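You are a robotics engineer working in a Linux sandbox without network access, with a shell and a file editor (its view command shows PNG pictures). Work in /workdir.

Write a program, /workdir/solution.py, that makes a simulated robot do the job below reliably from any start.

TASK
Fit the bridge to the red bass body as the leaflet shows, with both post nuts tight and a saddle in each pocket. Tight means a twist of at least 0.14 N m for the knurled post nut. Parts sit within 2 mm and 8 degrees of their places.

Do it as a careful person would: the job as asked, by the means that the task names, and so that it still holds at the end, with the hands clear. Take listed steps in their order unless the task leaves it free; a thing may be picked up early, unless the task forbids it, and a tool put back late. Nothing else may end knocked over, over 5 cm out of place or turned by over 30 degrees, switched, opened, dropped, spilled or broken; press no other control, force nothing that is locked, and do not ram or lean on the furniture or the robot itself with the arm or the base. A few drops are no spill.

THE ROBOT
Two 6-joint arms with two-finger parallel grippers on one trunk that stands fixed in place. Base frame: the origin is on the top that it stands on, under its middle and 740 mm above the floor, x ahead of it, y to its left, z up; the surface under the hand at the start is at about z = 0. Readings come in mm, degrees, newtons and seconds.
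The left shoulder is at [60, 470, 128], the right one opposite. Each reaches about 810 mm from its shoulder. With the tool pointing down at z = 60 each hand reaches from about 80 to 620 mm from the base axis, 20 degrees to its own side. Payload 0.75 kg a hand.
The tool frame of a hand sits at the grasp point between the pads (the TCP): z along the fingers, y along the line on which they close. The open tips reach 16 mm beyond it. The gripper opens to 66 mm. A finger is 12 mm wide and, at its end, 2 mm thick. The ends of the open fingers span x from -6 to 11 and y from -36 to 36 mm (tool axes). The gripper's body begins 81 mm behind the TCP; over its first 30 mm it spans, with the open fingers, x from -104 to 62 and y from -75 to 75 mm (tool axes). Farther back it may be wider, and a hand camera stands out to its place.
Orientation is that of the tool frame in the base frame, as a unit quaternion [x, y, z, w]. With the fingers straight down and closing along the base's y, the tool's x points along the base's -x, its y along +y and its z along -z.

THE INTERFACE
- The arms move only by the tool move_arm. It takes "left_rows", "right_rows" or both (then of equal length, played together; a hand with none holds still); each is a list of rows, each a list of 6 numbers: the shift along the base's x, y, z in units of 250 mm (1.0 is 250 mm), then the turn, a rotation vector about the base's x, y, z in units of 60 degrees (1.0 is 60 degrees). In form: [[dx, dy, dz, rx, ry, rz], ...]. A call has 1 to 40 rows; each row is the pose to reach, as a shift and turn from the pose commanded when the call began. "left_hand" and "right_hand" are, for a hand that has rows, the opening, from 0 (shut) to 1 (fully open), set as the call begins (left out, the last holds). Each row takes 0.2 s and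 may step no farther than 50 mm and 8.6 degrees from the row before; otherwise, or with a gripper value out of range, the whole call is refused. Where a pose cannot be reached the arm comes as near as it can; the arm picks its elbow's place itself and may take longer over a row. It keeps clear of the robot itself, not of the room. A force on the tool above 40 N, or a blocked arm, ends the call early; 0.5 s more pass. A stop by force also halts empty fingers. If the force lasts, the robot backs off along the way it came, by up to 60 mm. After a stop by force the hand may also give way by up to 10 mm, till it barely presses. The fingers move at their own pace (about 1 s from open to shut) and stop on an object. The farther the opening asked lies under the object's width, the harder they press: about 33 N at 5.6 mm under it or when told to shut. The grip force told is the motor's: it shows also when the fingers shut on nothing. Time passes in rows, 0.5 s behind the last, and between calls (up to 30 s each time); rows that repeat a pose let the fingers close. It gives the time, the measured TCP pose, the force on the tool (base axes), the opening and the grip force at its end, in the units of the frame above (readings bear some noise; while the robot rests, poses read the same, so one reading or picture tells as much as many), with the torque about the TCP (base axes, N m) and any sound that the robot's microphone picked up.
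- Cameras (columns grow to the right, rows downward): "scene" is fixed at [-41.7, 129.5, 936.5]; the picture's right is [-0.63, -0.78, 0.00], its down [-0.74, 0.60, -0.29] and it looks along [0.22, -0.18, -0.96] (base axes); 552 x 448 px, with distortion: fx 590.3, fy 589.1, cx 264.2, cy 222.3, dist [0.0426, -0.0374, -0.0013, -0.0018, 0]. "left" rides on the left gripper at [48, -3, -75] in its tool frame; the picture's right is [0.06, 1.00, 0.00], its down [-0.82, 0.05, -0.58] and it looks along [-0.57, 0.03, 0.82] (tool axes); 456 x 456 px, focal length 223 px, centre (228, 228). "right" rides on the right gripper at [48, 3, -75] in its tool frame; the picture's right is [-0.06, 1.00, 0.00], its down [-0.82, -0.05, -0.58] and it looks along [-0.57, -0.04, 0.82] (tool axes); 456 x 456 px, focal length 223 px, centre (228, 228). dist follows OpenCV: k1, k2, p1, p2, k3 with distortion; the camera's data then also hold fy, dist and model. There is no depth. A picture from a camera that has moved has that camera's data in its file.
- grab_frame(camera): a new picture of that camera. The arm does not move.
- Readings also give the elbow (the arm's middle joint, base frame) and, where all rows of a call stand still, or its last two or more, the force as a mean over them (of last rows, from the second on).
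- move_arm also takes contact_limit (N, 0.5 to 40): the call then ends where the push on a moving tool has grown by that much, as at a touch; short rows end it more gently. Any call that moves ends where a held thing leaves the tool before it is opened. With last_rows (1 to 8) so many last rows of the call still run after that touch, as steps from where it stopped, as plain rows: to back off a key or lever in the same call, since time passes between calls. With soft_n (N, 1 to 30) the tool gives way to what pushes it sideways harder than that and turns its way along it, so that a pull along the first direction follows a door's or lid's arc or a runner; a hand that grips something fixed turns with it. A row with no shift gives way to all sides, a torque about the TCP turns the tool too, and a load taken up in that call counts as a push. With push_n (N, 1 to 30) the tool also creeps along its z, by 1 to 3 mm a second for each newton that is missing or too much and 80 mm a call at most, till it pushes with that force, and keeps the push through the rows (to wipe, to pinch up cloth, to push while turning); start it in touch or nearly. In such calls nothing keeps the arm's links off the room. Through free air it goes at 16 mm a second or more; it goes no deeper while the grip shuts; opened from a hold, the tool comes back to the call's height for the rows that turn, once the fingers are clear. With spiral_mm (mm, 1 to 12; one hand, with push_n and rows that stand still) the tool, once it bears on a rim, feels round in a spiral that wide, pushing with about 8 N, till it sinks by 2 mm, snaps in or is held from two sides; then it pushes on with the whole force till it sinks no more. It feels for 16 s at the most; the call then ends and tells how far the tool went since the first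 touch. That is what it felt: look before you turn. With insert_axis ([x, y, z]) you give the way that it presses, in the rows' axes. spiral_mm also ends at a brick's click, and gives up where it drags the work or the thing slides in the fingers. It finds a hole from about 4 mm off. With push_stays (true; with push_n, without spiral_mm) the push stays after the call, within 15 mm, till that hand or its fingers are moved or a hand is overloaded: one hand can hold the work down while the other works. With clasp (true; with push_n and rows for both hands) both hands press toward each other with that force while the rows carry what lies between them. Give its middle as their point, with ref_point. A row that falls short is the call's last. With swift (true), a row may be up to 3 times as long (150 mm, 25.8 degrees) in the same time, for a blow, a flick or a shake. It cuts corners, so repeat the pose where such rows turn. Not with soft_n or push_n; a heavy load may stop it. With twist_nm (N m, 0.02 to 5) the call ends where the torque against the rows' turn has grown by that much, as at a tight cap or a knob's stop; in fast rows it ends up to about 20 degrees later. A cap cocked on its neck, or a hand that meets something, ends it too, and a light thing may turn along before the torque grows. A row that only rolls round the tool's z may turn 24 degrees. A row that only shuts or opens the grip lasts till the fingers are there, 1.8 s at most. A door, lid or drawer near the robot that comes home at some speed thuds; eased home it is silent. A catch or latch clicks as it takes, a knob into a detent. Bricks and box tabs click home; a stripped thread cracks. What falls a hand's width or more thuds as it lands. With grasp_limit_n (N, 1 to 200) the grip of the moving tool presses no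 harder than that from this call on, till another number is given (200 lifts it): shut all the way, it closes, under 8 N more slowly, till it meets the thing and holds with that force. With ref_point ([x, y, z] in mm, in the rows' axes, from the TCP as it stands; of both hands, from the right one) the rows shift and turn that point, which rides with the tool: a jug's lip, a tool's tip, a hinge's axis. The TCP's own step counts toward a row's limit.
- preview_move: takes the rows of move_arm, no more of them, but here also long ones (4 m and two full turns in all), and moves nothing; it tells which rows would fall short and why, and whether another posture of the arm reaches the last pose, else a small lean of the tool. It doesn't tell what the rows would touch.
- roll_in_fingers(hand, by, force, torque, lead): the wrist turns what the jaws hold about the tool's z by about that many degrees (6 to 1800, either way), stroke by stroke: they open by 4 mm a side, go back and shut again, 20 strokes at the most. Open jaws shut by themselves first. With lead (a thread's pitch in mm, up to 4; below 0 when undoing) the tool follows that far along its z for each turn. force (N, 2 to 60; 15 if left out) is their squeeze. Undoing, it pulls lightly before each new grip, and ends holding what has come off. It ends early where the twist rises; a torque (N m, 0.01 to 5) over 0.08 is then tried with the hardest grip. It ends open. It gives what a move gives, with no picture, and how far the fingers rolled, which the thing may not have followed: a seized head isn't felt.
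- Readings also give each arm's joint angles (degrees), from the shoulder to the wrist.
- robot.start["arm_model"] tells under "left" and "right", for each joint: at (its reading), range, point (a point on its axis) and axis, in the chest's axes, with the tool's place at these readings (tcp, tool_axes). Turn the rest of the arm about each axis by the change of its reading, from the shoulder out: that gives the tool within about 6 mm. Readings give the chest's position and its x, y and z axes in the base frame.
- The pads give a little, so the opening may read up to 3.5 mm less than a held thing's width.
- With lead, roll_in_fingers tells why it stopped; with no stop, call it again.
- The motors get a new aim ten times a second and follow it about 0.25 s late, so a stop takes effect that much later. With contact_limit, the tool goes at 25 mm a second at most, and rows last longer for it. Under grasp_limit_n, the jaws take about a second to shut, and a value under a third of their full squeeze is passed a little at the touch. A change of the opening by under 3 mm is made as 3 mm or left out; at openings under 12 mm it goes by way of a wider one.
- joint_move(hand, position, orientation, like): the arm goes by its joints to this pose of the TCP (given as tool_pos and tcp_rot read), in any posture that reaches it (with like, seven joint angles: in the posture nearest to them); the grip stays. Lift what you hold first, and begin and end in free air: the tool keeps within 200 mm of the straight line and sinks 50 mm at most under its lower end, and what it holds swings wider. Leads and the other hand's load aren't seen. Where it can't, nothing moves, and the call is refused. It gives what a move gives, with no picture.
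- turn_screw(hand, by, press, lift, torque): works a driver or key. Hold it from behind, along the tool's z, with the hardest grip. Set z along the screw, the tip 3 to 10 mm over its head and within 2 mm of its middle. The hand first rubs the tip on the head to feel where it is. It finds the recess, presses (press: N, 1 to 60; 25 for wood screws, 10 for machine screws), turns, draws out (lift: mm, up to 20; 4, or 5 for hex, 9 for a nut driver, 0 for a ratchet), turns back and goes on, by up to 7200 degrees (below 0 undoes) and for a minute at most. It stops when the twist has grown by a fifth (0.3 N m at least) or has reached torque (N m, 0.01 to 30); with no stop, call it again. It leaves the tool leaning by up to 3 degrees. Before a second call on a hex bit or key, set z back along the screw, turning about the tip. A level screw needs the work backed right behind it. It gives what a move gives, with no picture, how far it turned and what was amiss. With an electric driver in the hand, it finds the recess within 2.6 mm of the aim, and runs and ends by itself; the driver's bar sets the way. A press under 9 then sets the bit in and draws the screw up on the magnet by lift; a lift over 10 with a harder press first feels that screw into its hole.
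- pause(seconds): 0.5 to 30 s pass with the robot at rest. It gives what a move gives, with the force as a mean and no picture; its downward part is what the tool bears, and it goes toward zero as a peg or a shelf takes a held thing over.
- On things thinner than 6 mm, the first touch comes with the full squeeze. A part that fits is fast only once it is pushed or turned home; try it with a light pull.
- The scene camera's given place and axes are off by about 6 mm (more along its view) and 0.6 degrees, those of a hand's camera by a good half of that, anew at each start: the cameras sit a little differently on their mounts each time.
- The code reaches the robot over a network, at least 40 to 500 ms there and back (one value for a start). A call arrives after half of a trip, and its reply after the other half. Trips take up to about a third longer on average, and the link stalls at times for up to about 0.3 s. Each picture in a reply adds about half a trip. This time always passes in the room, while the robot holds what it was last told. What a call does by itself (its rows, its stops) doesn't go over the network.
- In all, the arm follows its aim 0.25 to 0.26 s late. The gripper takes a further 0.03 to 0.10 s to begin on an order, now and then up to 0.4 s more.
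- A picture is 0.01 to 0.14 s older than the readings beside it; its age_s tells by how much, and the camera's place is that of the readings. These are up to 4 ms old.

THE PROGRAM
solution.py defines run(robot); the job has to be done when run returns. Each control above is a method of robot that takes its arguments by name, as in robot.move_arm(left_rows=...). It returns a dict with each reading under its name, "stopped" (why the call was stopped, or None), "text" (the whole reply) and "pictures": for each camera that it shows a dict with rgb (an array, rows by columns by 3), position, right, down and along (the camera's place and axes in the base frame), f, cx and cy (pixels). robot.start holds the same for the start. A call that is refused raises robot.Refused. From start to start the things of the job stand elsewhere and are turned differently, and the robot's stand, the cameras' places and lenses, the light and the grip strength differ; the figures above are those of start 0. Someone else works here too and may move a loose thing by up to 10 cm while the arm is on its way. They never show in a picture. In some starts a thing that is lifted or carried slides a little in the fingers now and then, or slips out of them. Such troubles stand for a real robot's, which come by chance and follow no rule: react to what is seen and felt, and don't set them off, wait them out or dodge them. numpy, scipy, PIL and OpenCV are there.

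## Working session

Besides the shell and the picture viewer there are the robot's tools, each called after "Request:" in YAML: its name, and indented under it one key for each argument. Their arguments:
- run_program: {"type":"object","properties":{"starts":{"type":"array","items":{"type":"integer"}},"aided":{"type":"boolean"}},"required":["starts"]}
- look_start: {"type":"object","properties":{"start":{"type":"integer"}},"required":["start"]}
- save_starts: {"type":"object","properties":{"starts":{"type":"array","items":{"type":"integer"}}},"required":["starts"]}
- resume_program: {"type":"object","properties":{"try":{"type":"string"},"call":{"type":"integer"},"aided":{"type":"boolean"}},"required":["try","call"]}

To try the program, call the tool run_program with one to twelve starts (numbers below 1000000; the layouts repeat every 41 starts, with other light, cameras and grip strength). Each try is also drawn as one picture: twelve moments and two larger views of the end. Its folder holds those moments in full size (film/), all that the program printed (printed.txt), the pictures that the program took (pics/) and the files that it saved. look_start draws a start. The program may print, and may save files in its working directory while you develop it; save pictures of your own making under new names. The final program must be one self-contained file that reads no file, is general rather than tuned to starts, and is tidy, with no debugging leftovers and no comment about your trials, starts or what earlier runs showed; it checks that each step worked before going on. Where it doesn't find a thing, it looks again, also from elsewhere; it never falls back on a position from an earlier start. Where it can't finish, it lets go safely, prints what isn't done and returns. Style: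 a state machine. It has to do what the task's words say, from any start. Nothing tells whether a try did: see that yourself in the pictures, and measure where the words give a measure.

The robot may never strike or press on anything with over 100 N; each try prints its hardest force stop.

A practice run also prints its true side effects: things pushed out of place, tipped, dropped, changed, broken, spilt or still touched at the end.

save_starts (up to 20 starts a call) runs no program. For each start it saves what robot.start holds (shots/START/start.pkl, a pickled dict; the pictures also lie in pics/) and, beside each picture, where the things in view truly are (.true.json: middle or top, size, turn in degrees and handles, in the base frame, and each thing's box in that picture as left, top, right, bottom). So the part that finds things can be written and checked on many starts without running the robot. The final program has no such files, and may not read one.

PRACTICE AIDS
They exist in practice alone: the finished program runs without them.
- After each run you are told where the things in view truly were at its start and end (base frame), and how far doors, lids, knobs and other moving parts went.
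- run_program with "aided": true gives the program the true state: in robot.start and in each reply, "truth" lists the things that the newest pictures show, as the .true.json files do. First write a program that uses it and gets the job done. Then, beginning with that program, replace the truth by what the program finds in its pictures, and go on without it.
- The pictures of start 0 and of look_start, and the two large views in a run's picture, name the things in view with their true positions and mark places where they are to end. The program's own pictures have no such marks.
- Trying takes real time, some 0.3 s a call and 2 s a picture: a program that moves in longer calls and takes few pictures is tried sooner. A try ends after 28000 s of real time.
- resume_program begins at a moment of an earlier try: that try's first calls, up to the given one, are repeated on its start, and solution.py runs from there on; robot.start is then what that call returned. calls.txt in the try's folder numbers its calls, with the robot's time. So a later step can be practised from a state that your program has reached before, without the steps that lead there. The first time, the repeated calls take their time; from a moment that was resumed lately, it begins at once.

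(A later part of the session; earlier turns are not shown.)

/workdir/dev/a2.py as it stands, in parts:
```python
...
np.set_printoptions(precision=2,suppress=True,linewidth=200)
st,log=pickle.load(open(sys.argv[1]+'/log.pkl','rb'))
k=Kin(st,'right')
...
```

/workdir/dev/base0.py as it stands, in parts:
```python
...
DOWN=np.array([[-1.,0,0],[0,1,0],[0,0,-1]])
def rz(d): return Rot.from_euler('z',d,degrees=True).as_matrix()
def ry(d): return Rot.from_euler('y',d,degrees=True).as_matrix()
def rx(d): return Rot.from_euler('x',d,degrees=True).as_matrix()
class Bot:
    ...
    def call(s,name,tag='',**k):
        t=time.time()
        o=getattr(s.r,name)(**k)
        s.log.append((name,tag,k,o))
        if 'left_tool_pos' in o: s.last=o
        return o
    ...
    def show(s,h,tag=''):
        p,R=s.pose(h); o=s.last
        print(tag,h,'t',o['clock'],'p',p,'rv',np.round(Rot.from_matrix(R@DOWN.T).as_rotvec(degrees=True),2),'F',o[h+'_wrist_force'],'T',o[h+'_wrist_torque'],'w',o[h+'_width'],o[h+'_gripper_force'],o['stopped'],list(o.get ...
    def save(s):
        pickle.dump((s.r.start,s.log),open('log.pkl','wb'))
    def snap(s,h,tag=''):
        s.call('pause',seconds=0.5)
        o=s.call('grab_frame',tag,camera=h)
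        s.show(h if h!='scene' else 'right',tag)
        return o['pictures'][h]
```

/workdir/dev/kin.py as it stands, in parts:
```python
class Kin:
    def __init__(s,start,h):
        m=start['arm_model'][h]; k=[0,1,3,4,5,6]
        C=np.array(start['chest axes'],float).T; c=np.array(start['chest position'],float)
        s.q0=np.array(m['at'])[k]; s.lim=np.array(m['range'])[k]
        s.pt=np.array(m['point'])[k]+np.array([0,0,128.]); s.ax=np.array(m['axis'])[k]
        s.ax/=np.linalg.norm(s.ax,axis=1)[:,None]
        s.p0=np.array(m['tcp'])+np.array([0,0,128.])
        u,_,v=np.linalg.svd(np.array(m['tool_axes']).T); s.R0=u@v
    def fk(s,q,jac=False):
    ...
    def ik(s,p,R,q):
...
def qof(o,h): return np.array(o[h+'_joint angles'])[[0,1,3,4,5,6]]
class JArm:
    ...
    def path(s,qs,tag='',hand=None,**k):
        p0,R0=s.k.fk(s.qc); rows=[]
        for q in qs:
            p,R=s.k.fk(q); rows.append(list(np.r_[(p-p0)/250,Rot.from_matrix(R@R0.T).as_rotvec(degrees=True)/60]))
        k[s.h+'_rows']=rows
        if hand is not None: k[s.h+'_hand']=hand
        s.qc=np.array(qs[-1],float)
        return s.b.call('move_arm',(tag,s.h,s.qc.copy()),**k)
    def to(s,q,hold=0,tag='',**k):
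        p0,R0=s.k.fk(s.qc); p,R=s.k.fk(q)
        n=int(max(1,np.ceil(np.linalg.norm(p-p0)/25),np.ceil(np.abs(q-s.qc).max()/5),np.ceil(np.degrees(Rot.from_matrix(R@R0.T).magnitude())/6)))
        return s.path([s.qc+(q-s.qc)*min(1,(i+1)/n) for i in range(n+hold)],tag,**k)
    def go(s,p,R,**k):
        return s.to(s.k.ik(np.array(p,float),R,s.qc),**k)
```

```bash
cd /workdir; cat > dev/vis0.py <<'E'
import numpy as np, cv2, pickle
from scipy.spatial.transform import Rotation as Rot
from scipy import ndimage
np.set_printoptions(precision=2,suppress=True,linewidth=200)
def pose(R=None,p=(0,0,0)):
    T=np.eye(4); T[:3,3]=p
    if R is not None: T[:3,:3]=R
    return T
def inv(T): return pose(T[:3,:3].T,-T[:3,:3].T@T[:3,3])
def rot(v): return cv2.Rodrigues(np.radians(np.array(v,float)))[0]
def rotvec(R): return Rot.from_matrix(R[:3,:3]).as_rotvec(degrees=True)
def moved(T,d): return pose(rot(d[3:])@T[:3,:3],T[:3,3]+d[:3])
def diff(A,B): return np.r_[A[:3,3]-B[:3,3],rotvec(A[:3,:3]@B[:3,:3].T)]
def app(T,P): return np.asarray(P)@T[:3,:3].T+T[:3,3]
class View:
    def __init__(s,pic,T=None):
        s.rgb=pic['rgb']; s.f=pic['f']; s.c=np.array([pic['cx'],pic['cy']])-0.5
        u,_,v=np.linalg.svd(np.array([pic['right'],pic['down'],pic['along']]).T)
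        s.T=pose(u@v,pic['position']) if T is None else T
        s.img=cv2.GaussianBlur(s.rgb.astype(np.float32),(0,0),0.7)
        s.hidden=np.zeros(s.rgb.shape[:2],bool)
    def project(s,P):
        Q=app(inv(s.T),P)
        return Q[...,:2]/np.maximum(Q[...,2:],1e-3)*s.f+s.c
    def ray(s,uv):
        uv=np.asarray(uv,float)
        return np.concatenate([(uv-s.c)/s.f,np.ones(uv.shape[:-1]+(1,))],-1)@s.T[:3,:3].T
    def on_level(s,uv,z):
        d=s.ray(uv); return s.T[:3,3]+d*((z-s.T[2,3])/np.minimum(d[...,2:],-1e-3))
    def sample(s,uv,img=None):
        img=s.img if img is None else img
        uv=uv.astype(np.float32)
        return cv2.remap(img,uv[...,0],uv[...,1],cv2.INTER_CUBIC,borderMode=cv2.BORDER_REPLICATE)
    def seen(s,uv,m=3):
        h,w=s.hidden.shape; k=np.round(uv).astype(int)
        ok=(k[...,0]>=m)&(k[...,0]<w-m)&(k[...,1]>=m)&(k[...,1]<h-m)
        return ok&~s.hidden[np.clip(k[...,1],0,h-1),np.clip(k[...,0],0,w-1)]
GREY=np.array([.3,.55,.15])
def circle(c,r,w,n=16):
    a=(np.arange(n)+.5)*2*np.pi/n; o=np.c_[np.cos(a),np.sin(a),0*a]
    return np.c_[np.array(c)+r*o,np.cross([0,0,1],o),o,np.tile(w,(n,1))]
def measure(view,X,E,reach):
    P=app(X,E[:,:3]); uv=view.project(P)
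    t=view.project(P+.2*E[:,3:6]@X[:3,:3].T)-uv; o=view.project(P+.2*E[:,6:9]@X[:3,:3].T)-uv
    n=np.c_[t[:,1],-t[:,0]]; n/=np.linalg.norm(n,axis=1)[:,None]+1e-9; n*=np.where((n*o).sum(1)<0,-1,1)[:,None]
    s=np.arange(-reach-1,reach+1.01,.5)
    prof=view.sample(uv[:,None]+s[None,:,None]*n[:,None])
    g=prof[:,:-2]-prof[:,2:]
    w=E[:,9:12]; g=np.where(np.abs(w).sum(1)[:,None]>0,np.einsum('nkc,nc->nk',g,w),np.linalg.norm(g,axis=2)/1.7)
    s=s[1:-1]
    pk=(g[:,1:-1]>=g[:,:-2])&(g[:,1:-1]>g[:,2:])
    k=np.argmax(np.where(pk,g[:,1:-1],0)*np.exp(-.5*(s[1:-1]/reach)**2),1)+1; i=np.arange(len(k))
    a,b,c=g[i,k-1],g[i,k],g[i,k+1]
    d=s[k]+.25*(a-c)/np.minimum(a-2*b+c,-1e-6)
    st=np.where(pk[i,k-1]&view.seen(uv)&view.seen(uv+d[:,None]*n),b,0)
    return uv,n,np.where(st>0,d,0),st
def fit(view,edges,X0,sig,reaches=(5,3,2,1.5,1.5),start=None,weak=3.):
    X=X0 if start is None else start; W=np.diag(1/np.array(sig,float)**2)
    for reach in reaches:
        E=edges(inv(X)@view.T) if callable(edges) else edges
        uv,n,d,st=measure(view,X,E,reach); goal=uv+d[:,None]*n
        w0=np.clip((st-weak)/(3*weak),0,1)
        for it in range(3):
            P=app(X,E[:,:3]); Q=app(inv(view.T),P); u=view.project(P)
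            g=np.c_[n,-(n*Q[:,:2]).sum(1)/Q[:,2]]*(view.f/Q[:,2:])@view.T[:3,:3].T
            J=np.c_[g,np.radians(np.cross(P-X[:3,3],g))]; r=((goal-u)*n).sum(1)
            sc=max(.35,reach*.35/(1+it))
            w=w0/(1+(r/sc)**2)**2/.5**2
            H=J.T@(J*w[:,None])+W
            X=moved(X,np.linalg.solve(H,J.T@(w*r)-W@diff(X,X0)))
    good=(w0>.2)&(np.abs(r)<.8)
    return X,dict(cov=np.linalg.inv(H),good=good,seen=view.seen(uv),uv=u,goal=goal,r=r,E=E,w=w,n=n)
ROW=(np.arange(4)-1.5)*19
FER=np.array([[x,42,42.3] for x in ROW]); DOT=np.array([[x,y,48.6] for y in(-76,-162) for x in ROW])
def marks(view):
    g=view.img@GREY.astype(np.float32); out=[[],[]]
    m=view.img.min(2); lg=np.log(view.img[...,1]+12)
    best=[np.zeros_like(g),np.zeros_like(g)]
    def ring(im,r,op):
        k=np.zeros((2*int(r+1)+1,)*2,np.uint8); c=int(r+1)
        for a in np.arange(12)*np.pi/6: k[int(round(c+r*np.sin(a))),int(round(c+r*np.cos(a)))]=1
        return op(im,k)
    for r in (3,4.2,6,8.5,12,17):
        c=cv2.GaussianBlur(lg,(0,0),r/5)
        best[0]=np.maximum(best[0],(c-np.log(ring(view.img.max(2),r,cv2.dilate)+12)))
        best[1]=np.maximum(best[1],ring(lg,r*.55,cv2.erode)-cv2.GaussianBlur(lg,(0,0),r/10))
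    for k,th in enumerate((.35,.2)):
        n,l,st,ce=cv2.connectedComponentsWithStats((best[k]>th).astype(np.uint8))
        out[k]=ce[1:]
    return out
def body_edges(C=None):
    return np.vstack([circle(c,2.2,-GREY,12) for c in FER]+[circle(c,4.0,GREY,16) for c in DOT])
def find_body(view,X0,sig):
    dots,fers=marks(view); L=np.vstack([DOT,FER]); D=np.vstack([dots,fers]); kind=np.r_[[0]*len(dots),[1]*len(fers)]; lk=np.r_[[0]*8,[1]*4]
    W=np.diag(1/np.array(sig,float)**2); best=(-9,None)
    for i in range(12):
        G=view.on_level(D,L[i,2]); off=G-app(X0,L[i])
        for j in np.where((kind==lk[i])&(np.linalg.norm(off,axis=1)<3*sig[0]))[0]:
            X=moved(X0,np.r_[off[j],0,0,0])
            for tol in(12,8,4,2.5):
                P=app(X,L); u=view.project(P); d=np.linalg.norm(u[:,None]-D[None],axis=2)+1e3*(lk[:,None]!=kind[None])
                k=d.argmin(1); ok=d.min(1)<tol
                if ok.sum()<3: break
                Q=app(inv(view.T),P[ok]); J=[];r=[]
                for n in np.eye(2):
                    g=np.c_[np.tile(n,(len(Q),1)),-Q[:,:2]@n/Q[:,2]]*(view.f/Q[:,2:])@view.T[:3,:3].T
                    J.append(np.c_[g,np.radians(np.cross(P[ok]-X[:3,3],g))]); r.append((D[k[ok]]-u[ok])@n)
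                J=np.vstack(J);r=np.concatenate(r)
                X=moved(X,np.linalg.solve(J.T@J+W,J.T@r-W@diff(X,X0)))
            else:
                e=diff(X,X0); sc=ok.sum()-.1*e@W@e
                if sc>best[0]: best=(sc,X)
    if best[1] is None: return None,None
    X,info=fit(view,body_edges(),X0,sig,(3,2,1.5,1.5),start=best[1]); info['n_marks']=best[0]
    return X,info
def draw(view,infos,sc=3,crop=None):
    im=cv2.resize(view.rgb[...,::-1],None,fx=sc,fy=sc,interpolation=cv2.INTER_CUBIC)
    for info in infos:
        for u,g,s in zip(info['uv'],info['good'],info['seen']):
            if s: cv2.circle(im,tuple(np.round(((u+.5)*sc-.5)*16).astype(int)),14,(255,255,0) if g else (255,0,255),-1,cv2.LINE_AA,4)
    return im if crop is None else im[crop[1]*sc:crop[3]*sc,crop[0]*sc:crop[2]*sc]
def frames(d):
    st,log=pickle.load(open(d+'/log.pkl','rb')); last=st; out=[]; lt=None
    for name,tag,kw,o in log:
        if 'left_tool_pos' in o: last=o
        if name=='move_arm': lt=tag
        if name=='grab_frame': out.append((kw['camera'],o['pictures'][kw['camera']],last,lt,tag))
    return st,out
E
cat > dev/a3.py <<'E'
exec(open('/workdir/dev/base0.py').read()); exec(open('/workdir/dev/kin.py').read()); exec(open('/workdir/dev/vis0.py').read())
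st,fr=frames('runs/006_start4'); k=Kin(st,'right')
B=pose(None,[283,-92.7,0]); out=[]
for i,(h,pic,o,tag,_) in enumerate(fr):
    v=View(pic); X,info=find_body(v,B,[15,15,10,4,4,4])
    if X is None: print('none'); continue
    C=B@inv(X)@v.T
    q=qof(o,h); p,R=k.fk(q); F=pose(R,p)
    Tt=pose(Rot.from_quat(o[h+'_tcp_rot']).as_matrix(),o[h+'_tool_pos'])
    if i==0: M=inv(Tt)@v.T; cv2.imwrite('tmp/a.png',draw(v,[info],2,(0,0,456,330))); print(np.sqrt(np.diag(info['cov'])))
    TC=C@inv(M); TN=v.T@inv(M)
    qt=k.ik(TC[:3,3],TC[:3,:3],q); qn=k.ik(TN[:3,3],TN[:3,:3],q)
    if i%2==0: print(tag[0],info['good'].sum(),'rd-cam',diff(Tt,TN)[:3],'true-cam',diff(TC,TN),'dq',qt-qn)
E
python3 dev/a3.py
```

```text
[0.26 0.15 0.32 0.14 0.34 0.05]
 161 rd-cam [ 0. -0.  0.] true-cam [ 2.56 -0.43  4.41  0.49 -0.7   1.2 ] dq [-0.14 -0.51 -0.11 -0.4  -0.19 -1.27]
0 159 rd-cam [ 0.64 -0.02  0.22] true-cam [ 3.38 -0.5   4.49  0.43 -0.38  1.19] dq [-0.35 -0.3  -0.43 -0.16  0.14 -1.51]
0 164 rd-cam [ 0.04 -0.04  0.24] true-cam [ 2.97 -0.31  4.58  0.44 -0.51  1.13] dq [-0.24 -0.37 -0.35 -0.28  0.05 -1.33]
0 164 rd-cam [0.48 0.14 0.26] true-cam [ 3.42 -0.27  4.61  0.49 -0.24  1.13] dq [-0.4  -0.27 -0.51 -0.02  0.2  -1.54]
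0 171 rd-cam [ 0.69 -0.23  0.3 ] true-cam [ 3.31 -0.31  4.91  0.5  -0.31  1.16] dq [-0.37 -0.32 -0.49 -0.07  0.18 -1.53]
0 161 rd-cam [ 0.04 -0.41  0.02] true-cam [ 2.71 -0.62  4.52  0.43 -0.57  1.18] dq [-0.21 -0.46 -0.21 -0.32 -0.03 -1.34]
0 158 rd-cam [ 0.17 -0.15 -0.06] true-cam [ 2.59 -0.52  4.42  0.47 -0.69  1.21] dq [-0.15 -0.51 -0.11 -0.4  -0.17 -1.29]
0 160 rd-cam [ 0.13 -0.13 -0.1 ] true-cam [ 2.81 -0.57  4.4   0.43 -0.65  1.21] dq [-0.19 -0.46 -0.18 -0.38 -0.1  -1.33]
0 161 rd-cam [ 0.51 -0.05  0.16] true-cam [ 2.94 -0.45  4.49  0.4  -0.66  1.26] dq [-0.19 -0.41 -0.27 -0.38 -0.05 -1.38]
0 164 rd-cam [-0.13 -0.23  0.09] true-cam [ 2.41 -0.72  4.7   0.46 -0.72  1.3 ] dq [-0.14 -0.57 -0.08 -0.4  -0.16 -1.37]
0 157 rd-cam [ 0.53 -0.35 -0.08] true-cam [ 2.96 -0.77  4.25  0.38 -0.58  1.27] dq [-0.24 -0.41 -0.22 -0.32 -0.04 -1.46]
0 168 rd-cam [ 0.37 -0.1   0.04] true-cam [ 3.07 -0.67  4.8   0.48 -0.53  1.25] dq [-0.29 -0.45 -0.27 -0.24 -0.01 -1.5 ]
0 160 rd-cam [ 0.39  0.   -0.01] true-cam [ 3.16 -0.38  4.6   0.49 -0.58  1.23] dq [-0.26 -0.41 -0.3  -0.28 -0.05 -1.44]
1 162 rd-cam [ 0.16 -0.31  0.09] true-cam [ 2.95 -0.72  4.58  0.5  -0.53  1.19] dq [-0.28 -0.47 -0.2  -0.24 -0.07 -1.43]
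1 163 rd-cam [ 0.41  0.12 -0.05] true-cam [ 2.85 -0.49  4.4   0.5  -0.7   1.22] dq [-0.18 -0.51 -0.11 -0.39 -0.2  -1.32]
1 160 rd-cam [ 0.65 -0.18 -0.09] true-cam [ 2.62 -0.46  4.11  0.5  -0.66  1.23] dq [-0.15 -0.51 -0.05 -0.39 -0.23 -1.3 ]
1 162 rd-cam [ 0.29 -0.18  0.12] true-cam [ 2.89 -0.54  4.5   0.53 -0.6   1.25] dq [-0.22 -0.51 -0.13 -0.32 -0.16 -1.41]
1 162 rd-cam [ 0.33 -0.07 -0.04] true-cam [ 2.73 -0.41  4.29  0.46 -0.66  1.21] dq [-0.15 -0.48 -0.14 -0.41 -0.15 -1.28]
1 165 rd-cam [ 0.22 -0.18  0.03] true-cam [ 3.03 -0.71  4.73  0.53 -0.41  1.21] dq [-0.33 -0.46 -0.26 -0.14  0.01 -1.52]
1 165 rd-cam [ 0.16 -0.11  0.19] true-cam [ 3.19 -0.61  4.71  0.51 -0.43  1.18] dq [-0.34 -0.4  -0.33 -0.15  0.04 -1.5 ]
1 159 rd-cam [ 0.54 -0.14  0.04] true-cam [ 2.76 -0.44  4.66  0.39 -0.71  1.21] dq [-0.15 -0.43 -0.27 -0.43 -0.03 -1.3 ]
1 160 rd-cam [ 0.26 -0.21 -0.14] true-cam [ 3.   -0.74  4.86  0.45 -0.48  1.17] dq [-0.31 -0.4  -0.35 -0.18  0.08 -1.46]
1 162 rd-cam [ 0.15 -0.09 -0.06] true-cam [ 2.85 -0.49  4.54  0.35 -0.58  1.2 ] dq [-0.22 -0.34 -0.37 -0.31  0.08 -1.38]
1 163 rd-cam [ 0.11 -0.06  0.22] true-cam [ 3.32 -0.61  4.73  0.41 -0.37  1.18] dq [-0.38 -0.28 -0.5  -0.09  0.2  -1.55]
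1 162 rd-cam [ 0.04 -0.38  0.17] true-cam [ 2.76 -0.7   4.59  0.42 -0.54  1.18] dq [-0.24 -0.43 -0.26 -0.26  0.02 -1.38]
2 160 rd-cam [ 0.31 -0.06  0.12] true-cam [ 2.48 -0.44  4.33  0.4  -0.76  1.22] dq [-0.09 -0.48 -0.14 -0.49 -0.14 -1.23]
2 163 rd-cam [0.68 0.04 0.13] true-cam [ 2.81 -0.28  4.48  0.45 -0.69  1.22] dq [-0.16 -0.44 -0.23 -0.41 -0.1  -1.3 ]
2 158 rd-cam [ 0.28 -0.15  0.04] true-cam [ 2.81 -0.5   4.3   0.48 -0.59  1.19] dq [-0.21 -0.46 -0.18 -0.33 -0.1  -1.33]
2 159 rd-cam [ 0.29 -0.27  0.16] true-cam [ 3.19 -0.48  4.66  0.5  -0.42  1.16] dq [-0.32 -0.39 -0.35 -0.17  0.06 -1.45]
2 163 rd-cam [ 0.2  -0.1   0.13] true-cam [ 2.77 -0.31  4.64  0.45 -0.56  1.21] dq [-0.2  -0.42 -0.3  -0.3   0.01 -1.36]
2 160 rd-cam [ 0.38 -0.19  0.59] true-cam [ 2.91 -0.52  4.6   0.4  -0.64  1.21] dq [-0.2  -0.42 -0.28 -0.38 -0.   -1.35]
2 163 rd-cam [ 0.52 -0.33  0.2 ] true-cam [ 2.4  -0.65  4.53  0.41 -0.83  1.24] dq [-0.08 -0.55 -0.06 -0.52 -0.19 -1.24]
2 159 rd-cam [-0.04 -0.41  0.08] true-cam [ 3.27 -0.53  4.33  0.33 -0.39  1.17] dq [-0.34 -0.23 -0.5  -0.15  0.2  -1.5 ]
2 160 rd-cam [ 0.43 -0.33  0.34] true-cam [ 3.55 -0.63  4.55  0.28 -0.37  1.16] dq [-0.38 -0.17 -0.61 -0.14  0.31 -1.53]
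2 157 rd-cam [ 0.36 -0.09  0.42] true-cam [ 2.67 -0.7   4.61  0.3  -0.66  1.22] dq [-0.17 -0.39 -0.3  -0.39  0.06 -1.35]
2 165 rd-cam [0.47 0.03 0.2 ] true-cam [ 3.17 -0.31  4.57  0.35 -0.51  1.19] dq [-0.27 -0.26 -0.49 -0.25  0.16 -1.42]
2 161 rd-cam [-0.1  -0.02 -0.14] true-cam [ 2.81 -0.52  4.48  0.45 -0.53  1.18] dq [-0.25 -0.41 -0.27 -0.23 -0.02 -1.39]
3 160 rd-cam [ 0.44 -0.08 -0.06] true-cam [ 2.98 -0.45  4.43  0.42 -0.61  1.21] dq [-0.22 -0.38 -0.31 -0.33  0.   -1.38]
3 160 rd-cam [0.66 0.16 0.02] true-cam [ 3.37 -0.4   4.19  0.41 -0.5   1.18] dq [-0.3  -0.26 -0.44 -0.24  0.11 -1.45]
3 161 rd-cam [ 0.36 -0.17  0.34] true-cam [ 3.16 -0.64  4.19  0.4  -0.47  1.15] dq [-0.3  -0.29 -0.39 -0.22  0.15 -1.41]
3 163 rd-cam [0.19 0.04 0.07] true-cam [ 2.9  -0.41  4.61  0.47 -0.54  1.16] dq [-0.25 -0.37 -0.36 -0.24  0.07 -1.37]
3 160 rd-cam [ 0.2  -0.   -0.03] true-cam [ 3.   -0.34  4.1   0.4  -0.53  1.19] dq [-0.24 -0.3  -0.35 -0.27  0.04 -1.39]
3 159 rd-cam [0.11 0.01 0.47] true-cam [ 2.72 -0.58  4.59  0.4  -0.57  1.24] dq [-0.21 -0.42 -0.28 -0.31  0.03 -1.4 ]
3 160 rd-cam [ 0.11 -0.1  -0.07] true-cam [ 2.45 -0.6   4.61  0.49 -0.71  1.23] dq [-0.15 -0.56 -0.06 -0.38 -0.21 -1.31]
3 161 rd-cam [ 0.56 -0.12 -0.  ] true-cam [ 3.04 -0.49  4.91  0.44 -0.54  1.25] dq [-0.26 -0.43 -0.31 -0.26 -0.02 -1.48]
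3 161 rd-cam [ 0.36 -0.5   0.04] true-cam [ 2.38 -0.55  4.84  0.38 -0.78  1.27] dq [-0.08 -0.57 -0.08 -0.5  -0.19 -1.25]
3 160 rd-cam [ 0.15 -0.37  0.14] true-cam [ 2.65 -0.29  4.76  0.31 -0.54  1.25] dq [-0.17 -0.36 -0.38 -0.33  0.1  -1.38]
3 159 rd-cam [ 0.25 -0.08  0.19] true-cam [ 2.86 -0.46  4.66  0.42 -0.55  1.23] dq [-0.23 -0.41 -0.29 -0.28 -0.01 -1.42]
3 158 rd-cam [ 0.41 -0.86  0.18] true-cam [ 2.95 -0.42  4.4   0.33 -0.62  1.18] dq [-0.19 -0.34 -0.35 -0.39  0.05 -1.31]
4 160 rd-cam [ 0.17 -0.18  0.08] true-cam [ 2.92 -0.58  4.47  0.45 -0.53  1.16] dq [-0.25 -0.42 -0.27 -0.27 -0.01 -1.36]
4 165 rd-cam [0.26 0.14 0.49] true-cam [ 2.57 -0.24  4.71  0.48 -0.7   1.21] dq [-0.12 -0.48 -0.23 -0.43 -0.09 -1.25]
4 163 rd-cam [0.3  0.09 0.2 ] true-cam [ 3.24 -0.36  4.52  0.55 -0.43  1.2 ] dq [-0.31 -0.37 -0.37 -0.22  0.01 -1.48]
4 160 rd-cam [ 0.52 -0.21  0.09] true-cam [ 3.2  -0.59  4.6   0.51 -0.45  1.2 ] dq [-0.31 -0.4  -0.33 -0.22  0.02 -1.49]
4 164 rd-cam [ 0.2   0.02 -0.06] true-cam [ 3.07 -0.25  4.52  0.42 -0.54  1.15] dq [-0.23 -0.33 -0.4  -0.31  0.06 -1.33]
4 159 rd-cam [ 0.26 -0.26  0.2 ] true-cam [ 2.66 -0.59  4.41  0.42 -0.69  1.18] dq [-0.15 -0.48 -0.16 -0.42 -0.11 -1.27]
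4 161 rd-cam [ 0.54 -0.09 -0.12] true-cam [ 2.8  -0.49  4.43  0.41 -0.74  1.22] dq [-0.15 -0.46 -0.18 -0.44 -0.13 -1.3 ]
4 160 rd-cam [ 0.34 -0.37  0.33] true-cam [ 2.59 -0.6   4.58  0.39 -0.71  1.19] dq [-0.16 -0.47 -0.17 -0.38 -0.08 -1.29]
4 161 rd-cam [0.38 0.13 0.33] true-cam [ 2.81 -0.26  4.67  0.37 -0.6   1.2 ] dq [-0.21 -0.35 -0.37 -0.26  0.06 -1.37]
4 162 rd-cam [0.31 0.13 0.02] true-cam [ 2.56 -0.54  4.78  0.39 -0.79  1.2 ] dq [-0.12 -0.5  -0.17 -0.45 -0.1  -1.25]
4 159 rd-cam [ 0.56 -0.2   0.34] true-cam [ 2.83 -0.49  4.5   0.3  -0.65  1.19] dq [-0.17 -0.36 -0.33 -0.39  0.07 -1.3 ]
4 167 rd-cam [ 0.27 -0.03 -0.1 ] true-cam [ 2.45 -0.63  4.78  0.51 -0.76  1.22] dq [-0.13 -0.59 -0.05 -0.41 -0.22 -1.28]
5 162 rd-cam [ 0.39 -0.29  0.31] true-cam [ 2.65 -0.68  4.62  0.44 -0.76  1.19] dq [-0.14 -0.53 -0.11 -0.45 -0.15 -1.26]
5 164 rd-cam [ 0.22 -0.13  0.28] true-cam [ 2.78 -0.69  4.72  0.46 -0.62  1.21] dq [-0.22 -0.48 -0.21 -0.33 -0.05 -1.38]
5 164 rd-cam [ 0.26 -0.1   0.19] true-cam [ 2.87 -0.63  4.57  0.42 -0.52  1.22] dq [-0.26 -0.41 -0.29 -0.25  0.04 -1.44]
5 163 rd-cam [ 0.32 -0.19  0.42] true-cam [ 2.56 -0.67  4.73  0.41 -0.73  1.21] dq [-0.14 -0.51 -0.16 -0.44 -0.07 -1.27]
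5 164 rd-cam [ 0.02 -0.36  0.07] true-cam [ 2.5  -0.65  4.61  0.37 -0.62  1.21] dq [-0.16 -0.46 -0.22 -0.37  0.01 -1.31]
5 163 rd-cam [0.55 0.26 0.22] true-cam [ 2.99 -0.24  4.64  0.44 -0.56  1.21] dq [-0.23 -0.36 -0.37 -0.29  0.03 -1.39]
5 164 rd-cam [ 0.47 -0.14  0.23] true-cam [ 2.83 -0.52  4.71  0.45 -0.6   1.19] dq [-0.21 -0.44 -0.27 -0.31 -0.02 -1.36]
5 163 rd-cam [ 0.58 -0.    0.16] true-cam [ 2.75 -0.14  4.5   0.37 -0.72  1.21] dq [-0.12 -0.38 -0.32 -0.46 -0.02 -1.25]
5 165 rd-cam [ 0.03 -0.21  0.01] true-cam [ 2.78 -0.11  4.43  0.39 -0.52  1.2 ] dq [-0.2  -0.31 -0.41 -0.28  0.08 -1.36]
5 161 rd-cam [ 0.21 -0.14 -0.08] true-cam [ 2.78 -0.26  4.28  0.41 -0.63  1.18] dq [-0.17 -0.38 -0.27 -0.36 -0.06 -1.3 ]
5 161 rd-cam [ 0.13 -0.1   0.17] true-cam [ 2.57 -0.33  4.63  0.41 -0.7   1.21] dq [-0.12 -0.45 -0.24 -0.42 -0.05 -1.26]
5 157 rd-cam [ 0.17 -0.17  0.02] true-cam [ 3.23 -0.54  4.35  0.39 -0.38  1.17] dq [-0.33 -0.28 -0.43 -0.15  0.15 -1.48]
```

```bash
cd /workdir; cat > dev/e3.py <<'E'
def run(robot):
    b=Bot(robot)
    try:
        body=[t for t in robot.start['truth'] if t['name']=='red bass body'][0]
        c=np.array(body['centre'])*[1,1,0]+[0,131.3,0]
        rng=np.random.default_rng(1)
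        for h in ('right','left'):
            a=JArm(b,h); home=a.qc.copy()
            if h=='right':
                o=JArm(b,'left'); o.go([250,400,250],DOWN)
            else: a=o
            n=0
            for i in range(3000):
                yaw=rng.uniform(-200,60) if h=='right' else rng.uniform(-150,-30)
                hgt=rng.uniform(110,260)
                R=rx(rng.normal()*12+(0 if h=='right' else -15))@ry(rng.normal()*12)@rz(yaw)@DOWN
                look=c+[rng.normal()*15,-20+rng.normal()*15,45]
                d=R@np.array([-0.25,0,0.97]); cam=look-d*(hgt+30)
                p=cam-R@np.array([48,0,-75.])
                if p[2]<110 or p[0]>c[0]+80 or p[0]<130: continue
                q=a.k.ik(p,R,a.qc); pp,RR=a.k.fk(q)
                if np.linalg.norm(pp-p)>1 or (q<a.k.lim[:,0]+8).any() or (q>a.k.lim[:,1]-8).any() or q[2]<25 or q[4]<30 or np.abs(q-a.qc).max()>150: continue
                a.to(q,hold=2); b.call('grab_frame',camera=h); n+=1
                if n>=(24 if h=='right' else 12): break
            if h=='right':
                a.go(c+[-20,-180,160],DOWN)
                for w in (1,.75,.5,.4,.3,.2,.1,0,1):
                    a.to(a.qc,hold=6,hand=w); b.call('grab_frame',('fing',w),camera=h)
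                a.go([250,-400,250],DOWN)
    finally:
        b.save()
E
cat dev/base0.py dev/kin.py dev/e3.py > solution.py
cat > dev/a4.py <<'E'
exec(open('/workdir/dev/base0.py').read()); exec(open('/workdir/dev/kin.py').read()); exec(open('/workdir/dev/vis0.py').read())
import json
for s in range(40):
    d=pickle.load(open(f'shots/{s}/start.pkl','rb'))
    b=[t for c in ('scene','right','left') for t in json.load(open(f'shots/{s}/pics/000_{c}.true.json'))['things'] if t['name']=='red bass body']
    if not b: continue
    B=pose(None,[b[0]['centre'][0],b[0]['centre'][1]+131.3,0])
    v=View(d['pictures']['right']); X,info=find_body(v,B,[15,15,10,4,4,4])
    if X is None: print(s,None); continue
    M=inv(pose(Rot.from_quat(d['right_tcp_rot']).as_matrix(),d['right_tool_pos']))@v.T
    print(s,info['good'].sum(),round(info['n_marks'],1),diff(B@inv(X)@v.T@inv(M),v.T@inv(M)))
E
python3 dev/a4.py
```

```text
0 169 11.8 [ 0.19 -5.04  6.09 -2.26 -1.92 -3.44]
1 163 11.6 [ 8.24 -5.06  4.7  -3.71 -1.07  3.5 ]
2 150 10.8 [  3.07 -11.1    0.74  -0.92  -1.09  -2.32]
3 156 11.9 [ 3.55 -1.41  3.48  1.72  0.07 -2.12]
4 125 11.0 [ 0.33  2.46  4.25  0.59 -1.06  0.9 ]
5 154 11.8 [ 3.74 -5.59  5.72 -2.25 -0.28  0.22]
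6 152 8.3 [  8.94 -15.94   3.78  -3.32  -1.24  -1.46]
9 55 5.7 [-0.37 25.49  5.47 -4.82  0.54 -0.94]
10 161 10.8 [13.18 -8.62 -7.63 -5.26 -1.41  1.59]
11 161 11.8 [-0.2  -0.83  4.03  2.74  1.84 -2.05]
12 156 11.9 [-5.1  -6.37  7.15 -0.18  1.59  0.43]
13 156 7.9 [ 8.1  -5.36  3.67  0.32  0.89  3.51]
14 144 12.0 [-0.16  1.82 -0.08  0.59  0.33  1.72]
15 84 5.7 [-1.13 -2.21  0.73  4.4   1.32  2.07]
16 123 9.8 [ 0.28 -3.99  2.58 -2.15  0.88 -3.31]
17 161 11.6 [  2.4  -10.01   1.72  -2.98  -0.66   0.48]
18 154 11.8 [ 0.85 -3.16  4.65 -1.29  0.71 -3.88]
19 153 10.5 [ 9.2  -6.51  4.59 -4.66 -1.38  1.41]
23 159 10.8 [-0.05 -0.56  1.85 -2.9  -2.47 -1.41]
25 156 11.9 [ 2.1  -4.29  6.43  1.72  1.42 -1.5 ]
28 152 7.9 [ 9.72 -4.36  5.15 -0.46  0.68 -2.18]
30 109 7.9 [ 3.62 -9.86  5.98 -1.04  1.89  0.51]
31 150 12.0 [-1.32  1.72 -1.62  0.48  1.01 -1.3 ]
32 157 11.8 [-0.59 -8.06  2.85 -0.54  2.59 -2.01]
33 154 11.7 [-2.95  7.3   7.33 -1.74 -5.04 -0.64]
34 176 11.7 [  2.76 -11.65   0.01  -1.71   1.44   0.36]
35 172 11.4 [  4.51 -14.74  -2.88  -3.3    0.31  -1.98]
36 145 9.7 [-1.03 -6.06  2.92  2.32  4.22 -1.39]
37 146 11.9 [-6.85  5.11  1.86  1.13 -2.07 -0.11]
38 172 11.8 [ 4.55 -2.14 -0.52  2.69 -0.91  2.8 ]
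39 161 9.9 [  6.84 -11.66  -5.78   1.89   3.77  -2.4 ]
```

Request:
run_program:
  starts: [0,2,4,23]
  aided: true

```text
start 0: the program ran to its end; ended at 159 s after 93 calls; force stops 0; side effects: none; picture: runs/007_start0/film.png
truly, at the start (base frame, mm): bridge bar middle [339.0, 71.0, 5.0], turned -96.0 degrees; brass saddle middle [142.0, 81.0, 8.0], turned -114.0 degrees; brass saddle middle [181.0, 101.0, 8.0], turned 51.0 degrees; brass saddle middle [113.0, 44.0, 8.0], turned -169.0 degrees; brass saddle middle [344.0, 23.0, 8.0], turned -37.0 degrees; knurled post nut middle [368.0, 154.0, 5.0], turned -127.0 degrees; knurled post nut middle [253.0, 157.0, 5.0], turned 169.0 degrees; red bass body middle [283.0, -224.0, 32.0], turned -90.0 degrees; wound coil middle [328.0, 260.0, 6.0], turned -93.0 degrees; pole piece middle [201.0, 209.0, 19.0], turned 90.0 degrees; wound coil middle [268.0, 260.0, 6.0], turned -88.0 degrees; bridge leaflet middle [542.0, -80.0, 133.0], turned -90.0 degrees; pole piece middle [201.0, 243.0, 19.0], turned 90.0 degrees; pole piece middle [165.0, 209.0, 19.0], turned 90.0 degrees; pole piece middle [201.0, 277.0, 19.0], turned 90.0 degrees; pole piece middle [165.0, 243.0, 19.0], turned 90.0 degrees
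truly, at the end (base frame, mm): bridge bar middle [339.0, 71.0, 5.0], turned -96.0 degrees; brass saddle middle [142.0, 81.0, 8.0], turned -114.0 degrees; brass saddle middle [181.0, 101.0, 8.0], turned 51.0 degrees; brass saddle middle [113.0, 44.0, 8.0], turned -169.0 degrees; brass saddle middle [344.0, 23.0, 8.0], turned -37.0 degrees; knurled post nut middle [253.0, 157.0, 5.0], turned 169.0 degrees; red bass body middle [283.0, -224.0, 32.0], turned -90.0 degrees; bridge leaflet middle [542.0, -80.0, 133.0], turned -90.0 degrees; pole piece middle [201.0, 209.0, 19.0], turned 90.0 degrees; pole piece middle [165.0, 209.0, 19.0], turned 90.0 degrees; pole piece middle [201.0, 243.0, 19.0], turned 90.0 degrees; wound coil middle [268.0, 260.0, 6.0], turned -88.0 degrees; pole piece middle [165.0, 243.0, 19.0], turned 90.0 degrees; wound coil middle [328.0, 260.0, 6.0], turned -93.0 degrees; pole piece middle [201.0, 277.0, 19.0], turned 90.0 degrees; pole piece middle [165.0, 277.0, 19.0], turned 90.0 degrees

start 2: the program ran to its end; ended at 166 s after 93 calls; force stops 0; side effects: none; picture: runs/007_start2/film.png
truly, at the start (base frame, mm): bridge bar middle [285.0, 52.0, 5.0], turned -103.0 degrees; brass saddle middle [83.0, -50.0, 8.0], turned -129.0 degrees; brass saddle middle [316.0, -32.0, 8.0], turned -172.0 degrees; brass saddle middle [125.0, 69.0, 8.0], turned -162.0 degrees; brass saddle middle [235.0, -13.0, 8.0], turned 38.0 degrees; knurled post nut middle [272.0, 119.0, 5.0], turned -172.0 degrees; knurled post nut middle [393.0, -25.0, 5.0], turned -43.0 degrees; red bass body middle [283.0, -274.0, 32.0], turned -90.0 degrees; bridge leaflet middle [542.0, -130.0, 133.0], turned -90.0 degrees; wound coil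 middle [328.0, 210.0, 6.0], turned -93.0 degrees; pole piece middle [201.0, 159.0, 19.0], turned 90.0 degrees; wound coil middle [268.0, 210.0, 6.0], turned -88.0 degrees; pole piece middle [201.0, 193.0, 19.0], turned 90.0 degrees; pole piece middle [165.0, 159.0, 19.0], turned 90.0 degrees; pole piece middle [201.0, 227.0, 19.0], turned 90.0 degrees; pole piece middle [165.0, 193.0, 19.0], turned 90.0 degrees
truly, at the end (base frame, mm): bridge bar middle [285.0, 52.0, 5.0], turned -103.0 degrees; brass saddle middle [83.0, -50.0, 8.0], turned -129.0 degrees; brass saddle middle [316.0, -32.0, 8.0], turned -172.0 degrees; brass saddle middle [125.0, 69.0, 8.0], turned -162.0 degrees; brass saddle middle [235.0, -13.0, 8.0], turned 38.0 degrees; knurled post nut middle [272.0, 119.0, 5.0], turned -172.0 degrees; knurled post nut middle [393.0, -25.0, 5.0], turned -43.0 degrees; pole piece middle [201.0, 159.0, 19.0], turned 90.0 degrees; pole piece middle [165.0, 159.0, 19.0], turned 90.0 degrees; pole piece middle [201.0, 193.0, 19.0], turned 90.0 degrees; red bass body middle [283.0, -274.0, 32.0], turned -90.0 degrees; pole piece middle [165.0, 193.0, 19.0], turned 90.0 degrees; wound coil middle [268.0, 210.0, 6.0], turned -88.0 degrees; pole piece middle [201.0, 227.0, 19.0], turned 90.0 degrees; wound coil middle [328.0, 210.0, 6.0], turned -93.0 degrees; pole piece middle [165.0, 227.0, 19.0], turned 90.0 degrees

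start 4: the program ran to its end; ended at 177 s after 93 calls; force stops 0; side effects: none; picture: runs/007_start4/film.png
truly, at the start (base frame, mm): bridge bar middle [360.0, 64.0, 5.0], turned -91.0 degrees; brass saddle middle [386.0, 16.0, 8.0], turned 92.0 degrees; brass saddle middle [303.0, 107.0, 8.0], turned 45.0 degrees; brass saddle middle [121.0, 156.0, 8.0], turned 85.0 degrees; brass saddle middle [373.0, 160.0, 8.0], turned -76.0 degrees; knurled post nut middle [252.0, 131.0, 5.0], turned -58.0 degrees; knurled post nut middle [359.0, 114.0, 5.0], turned 101.0 degrees; wound coil middle [328.0, 260.0, 6.0], turned -93.0 degrees; wound coil middle [268.0, 260.0, 6.0], turned -88.0 degrees; bridge leaflet middle [545.0, -59.0, 133.0], turned -90.0 degrees; pole piece middle [201.0, 243.0, 19.0], turned 90.0 degrees; pole piece middle [201.0, 277.0, 19.0], turned 90.0 degrees; pole piece middle [201.0, 209.0, 19.0], turned 90.0 degrees; red bass body middle [283.0, -224.0, 32.0], turned -90.0 degrees; pole piece middle [201.0, 311.0, 19.0], turned 90.0 degrees; pole piece middle [165.0, 243.0, 19.0], turned 90.0 degrees
truly, at the end (base frame, mm): bridge bar middle [360.0, 64.0, 5.0], turned -91.0 degrees; brass saddle middle [303.0, 107.0, 8.0], turned 45.0 degrees; brass saddle middle [121.0, 156.0, 8.0], turned 85.0 degrees; knurled post nut middle [252.0, 131.0, 5.0], turned -58.0 degrees; knurled post nut middle [359.0, 114.0, 5.0], turned 101.0 degrees; red bass body middle [283.0, -224.0, 32.0], turned -90.0 degrees; bridge leaflet middle [545.0, -59.0, 133.0], turned -90.0 degrees; pole piece middle [201.0, 209.0, 19.0], turned 90.0 degrees; pole piece middle [165.0, 209.0, 19.0], turned 90.0 degrees; pole piece middle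 [201.0, 243.0, 19.0], turned 90.0 degrees; pole piece middle [165.0, 243.0, 19.0], turned 90.0 degrees; wound coil middle [268.0, 260.0, 6.0], turned -88.0 degrees; wound coil middle [328.0, 260.0, 6.0], turned -93.0 degrees; pole piece middle [201.0, 277.0, 19.0], turned 90.0 degrees; pole piece middle [165.0, 277.0, 19.0], turned 90.0 degrees; pole piece middle [201.0, 311.0, 19.0], turned 90.0 degrees

start 23: the program ran to its end; ended at 159 s after 93 calls; force stops 0; side effects: none; picture: runs/007_start23/film.png
truly, at the start (base frame, mm): bridge bar middle [271.0, 72.0, 5.0], turned -59.0 degrees; brass saddle middle [24.0, 95.0, 8.0], turned -175.0 degrees; brass saddle middle [371.0, 88.0, 8.0], turned 116.0 degrees; brass saddle middle [74.0, 43.0, 8.0], turned 112.0 degrees; brass saddle middle [357.0, 151.0, 8.0], turned -154.0 degrees; knurled post nut middle [172.0, 39.0, 5.0], turned -12.0 degrees; knurled post nut middle [144.0, 146.0, 5.0], turned 169.0 degrees; wound coil middle [328.0, 260.0, 6.0], turned -93.0 degrees; wound coil middle [268.0, 260.0, 6.0], turned -88.0 degrees; bridge leaflet middle [551.0, -80.0, 133.0], turned -90.0 degrees; red bass body middle [283.0, -224.0, 32.0], turned -90.0 degrees; pole piece middle [201.0, 209.0, 19.0], turned 90.0 degrees; pole piece middle [201.0, 243.0, 19.0], turned 90.0 degrees; pole piece middle [201.0, 277.0, 19.0], turned 90.0 degrees; pole piece middle [201.0, 311.0, 19.0], turned 90.0 degrees; pole piece middle [165.0, 209.0, 19.0], turned 90.0 degrees
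truly, at the end (base frame, mm): bridge bar middle [271.0, 72.0, 5.0], turned -59.0 degrees; brass saddle middle [24.0, 95.0, 8.0], turned -175.0 degrees; brass saddle middle [74.0, 43.0, 8.0], turned 112.0 degrees; knurled post nut middle [172.0, 39.0, 5.0], turned -12.0 degrees; knurled post nut middle [144.0, 146.0, 5.0], turned 169.0 degrees; red bass body middle [283.0, -224.0, 32.0], turned -90.0 degrees; bridge leaflet middle [551.0, -80.0, 133.0], turned -90.0 degrees; pole piece middle [201.0, 209.0, 19.0], turned 90.0 degrees; pole piece middle [165.0, 209.0, 19.0], turned 90.0 degrees; pole piece middle [201.0, 243.0, 19.0], turned 90.0 degrees; pole piece middle [165.0, 243.0, 19.0], turned 90.0 degrees; wound coil middle [268.0, 260.0, 6.0], turned -88.0 degrees; pole piece middle [201.0, 277.0, 19.0], turned 90.0 degrees; pole piece middle [165.0, 277.0, 19.0], turned 90.0 degrees; pole piece middle [201.0, 311.0, 19.0], turned 90.0 degrees; pole piece middle [165.0, 311.0, 19.0], turned 90.0 degrees
```

```bash
cd /workdir; cat > dev/a5.py <<'E'
exec(open('/workdir/dev/base0.py').read()); exec(open('/workdir/dev/kin.py').read()); exec(open('/workdir/dev/vis0.py').read())
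from scipy.optimize import least_squares
import scipy.sparse as sp
data={}
for s,by in ((0,-224),(2,-274),(4,-224),(23,-224)):
    st,fr=frames(f'runs/007_start{s}'); B=pose(None,[283,by+131.3,0])
    for h,pic,o,tag,t2 in fr:
        if t2: continue
        v=View(pic); X,info=find_body(v,B,[15,15,10,4,4,4])
        if X is None or info['n_marks']<6.5: continue
        data.setdefault((s,h),[]).append(dict(v=v,X=X,info=info,o=o,B=B,st=st))
for d in data.values():
    for f in d: f['v'].img=None
pickle.dump({k:[dict(T=f['v'].T,X=f['X'],info=f['info'],q=qof(f['o'],k[1]),B=f['B'],kin=Kin(f['st'],k[1]).__dict__,tool=pose(Rot.from_quat(f['o'][k[1]+'_tcp_rot']).as_matrix(),f['o'][k[1]+'_tool_pos'])) for f in d] for k,d in data.items()},open('tmp/cal.pkl','wb'))
for key,d in data.items():
    def E_of(g):
        F=[[x,g[0],g[1]] for x in ROW]; D=[[x*g[2]/19,y,48.6] for y in g[3:5] for x in ROW]
        return np.vstack([circle(c,g[5],-GREY,12) for c in F]+[circle(c,g[6],GREY,16) for c in D])[:,:3]
    def res(x):
        P=E_of(x); r=[]
        for i,f in enumerate(d):
            X=moved(f['X'],x[11+6*i:17+6*i]); ok=f['info']['good']; Q=app(inv(f['v'].T)@X,P[ok]); u=Q[:,:2]/Q[:,2:]
            u=u*(1+x[10]*(u**2).sum(1)[:,None])*x[7]+x[8:10]
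            r.append(((f['info']['goal'][ok]-u)*f['info']['n'][ok]).sum(1))
        return np.concatenate(r)
    n=[f['info']['good'].sum() for f in d]; S=sp.hstack([np.ones((sum(n),11)),sp.block_diag([np.ones((k,6)) for k in n])])
    x=np.r_[42,42.3,19,-76,-162,2.2,4,222.8,227.5,227.5,0,np.zeros(6*len(d))]
    for it in range(5):
        from scipy.optimize._numdiff import approx_derivative
        J=approx_derivative(res,x,abs_step=1e-4,method='2-point',sparsity=S).toarray(); r=res(x); w=1/(1+(r/.3)**2)
        H=J.T@(J*w[:,None])+1e-6*np.eye(len(x)); x=x-np.linalg.solve(H,J.T@(w*r))
    print(key,len(d),x[:10],round(x[10],4),np.std(r).round(3)); print('      sd',np.sqrt(np.diag(np.linalg.inv(H)))[:11]*np.std(r))
E
python3 dev/a5.py
```

```text
(0, 'right') 24 [  41.36   41.45   19.03  -75.86 -160.99    1.96    3.98  223.69  227.68  227.53] 0.002 0.151
      sd [29.02  0.07  0.01 29.02 29.02  0.    0.    0.36  0.09  0.29  0.  ]
(0, 'left') 12 [  40.61   41.25   18.88  -75.7  -158.85    2.09    3.92  223.72  227.46  227.98] 0.0011 0.145
      sd [37.32  0.11  0.02 37.32 37.32  0.    0.01  0.62  0.12  0.62  0.  ]
(2, 'right') 24 [  41.32   41.34   19.03  -75.85 -160.89    1.97    4.04  224.11  227.78  227.46] 0.0028 0.163
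      sd [31.3   0.08  0.01 31.3  31.3   0.    0.    0.35  0.1   0.29  0.  ]
(2, 'left') 12 [  40.38   41.47   18.8   -74.99 -156.82    1.95    4.24  222.77  227.56  226.61] 0.0024 0.219
      sd [56.66  0.15  0.04 56.66 56.67  0.01  0.01  0.75  0.22  0.68  0.  ]
(4, 'right') 24 [  41.28   41.47   19.02  -75.89 -160.84    1.93    4.    223.49  227.75  227.29] 0.0021 0.156
      sd [29.94  0.08  0.01 29.94 29.94  0.01  0.    0.34  0.09  0.27  0.  ]
(4, 'left') 9 [  40.63   41.57   18.86  -75.76 -158.71    1.96    4.12  224.81  227.71  228.68] 0.0013 0.179
      sd [51.69  0.21  0.04 51.69 51.69  0.01  0.01  1.2   0.27  0.95  0.  ]
(23, 'right') 24 [  41.46   41.23   19.03  -75.73 -160.79    2.02    3.92  223.21  227.55  227.18] 0.0023 0.152
      sd [29.2   0.07  0.01 29.2  29.2   0.    0.    0.36  0.09  0.3   0.  ]
(23, 'left') 12 [  39.89   42.05   18.76  -75.81 -157.6     1.81    4.24  222.47  227.91  225.68] 0.0038 0.216
      sd [55.86  0.19  0.04 55.86 55.86  0.02  0.01  1.01  0.21  1.13  0.  ]
```

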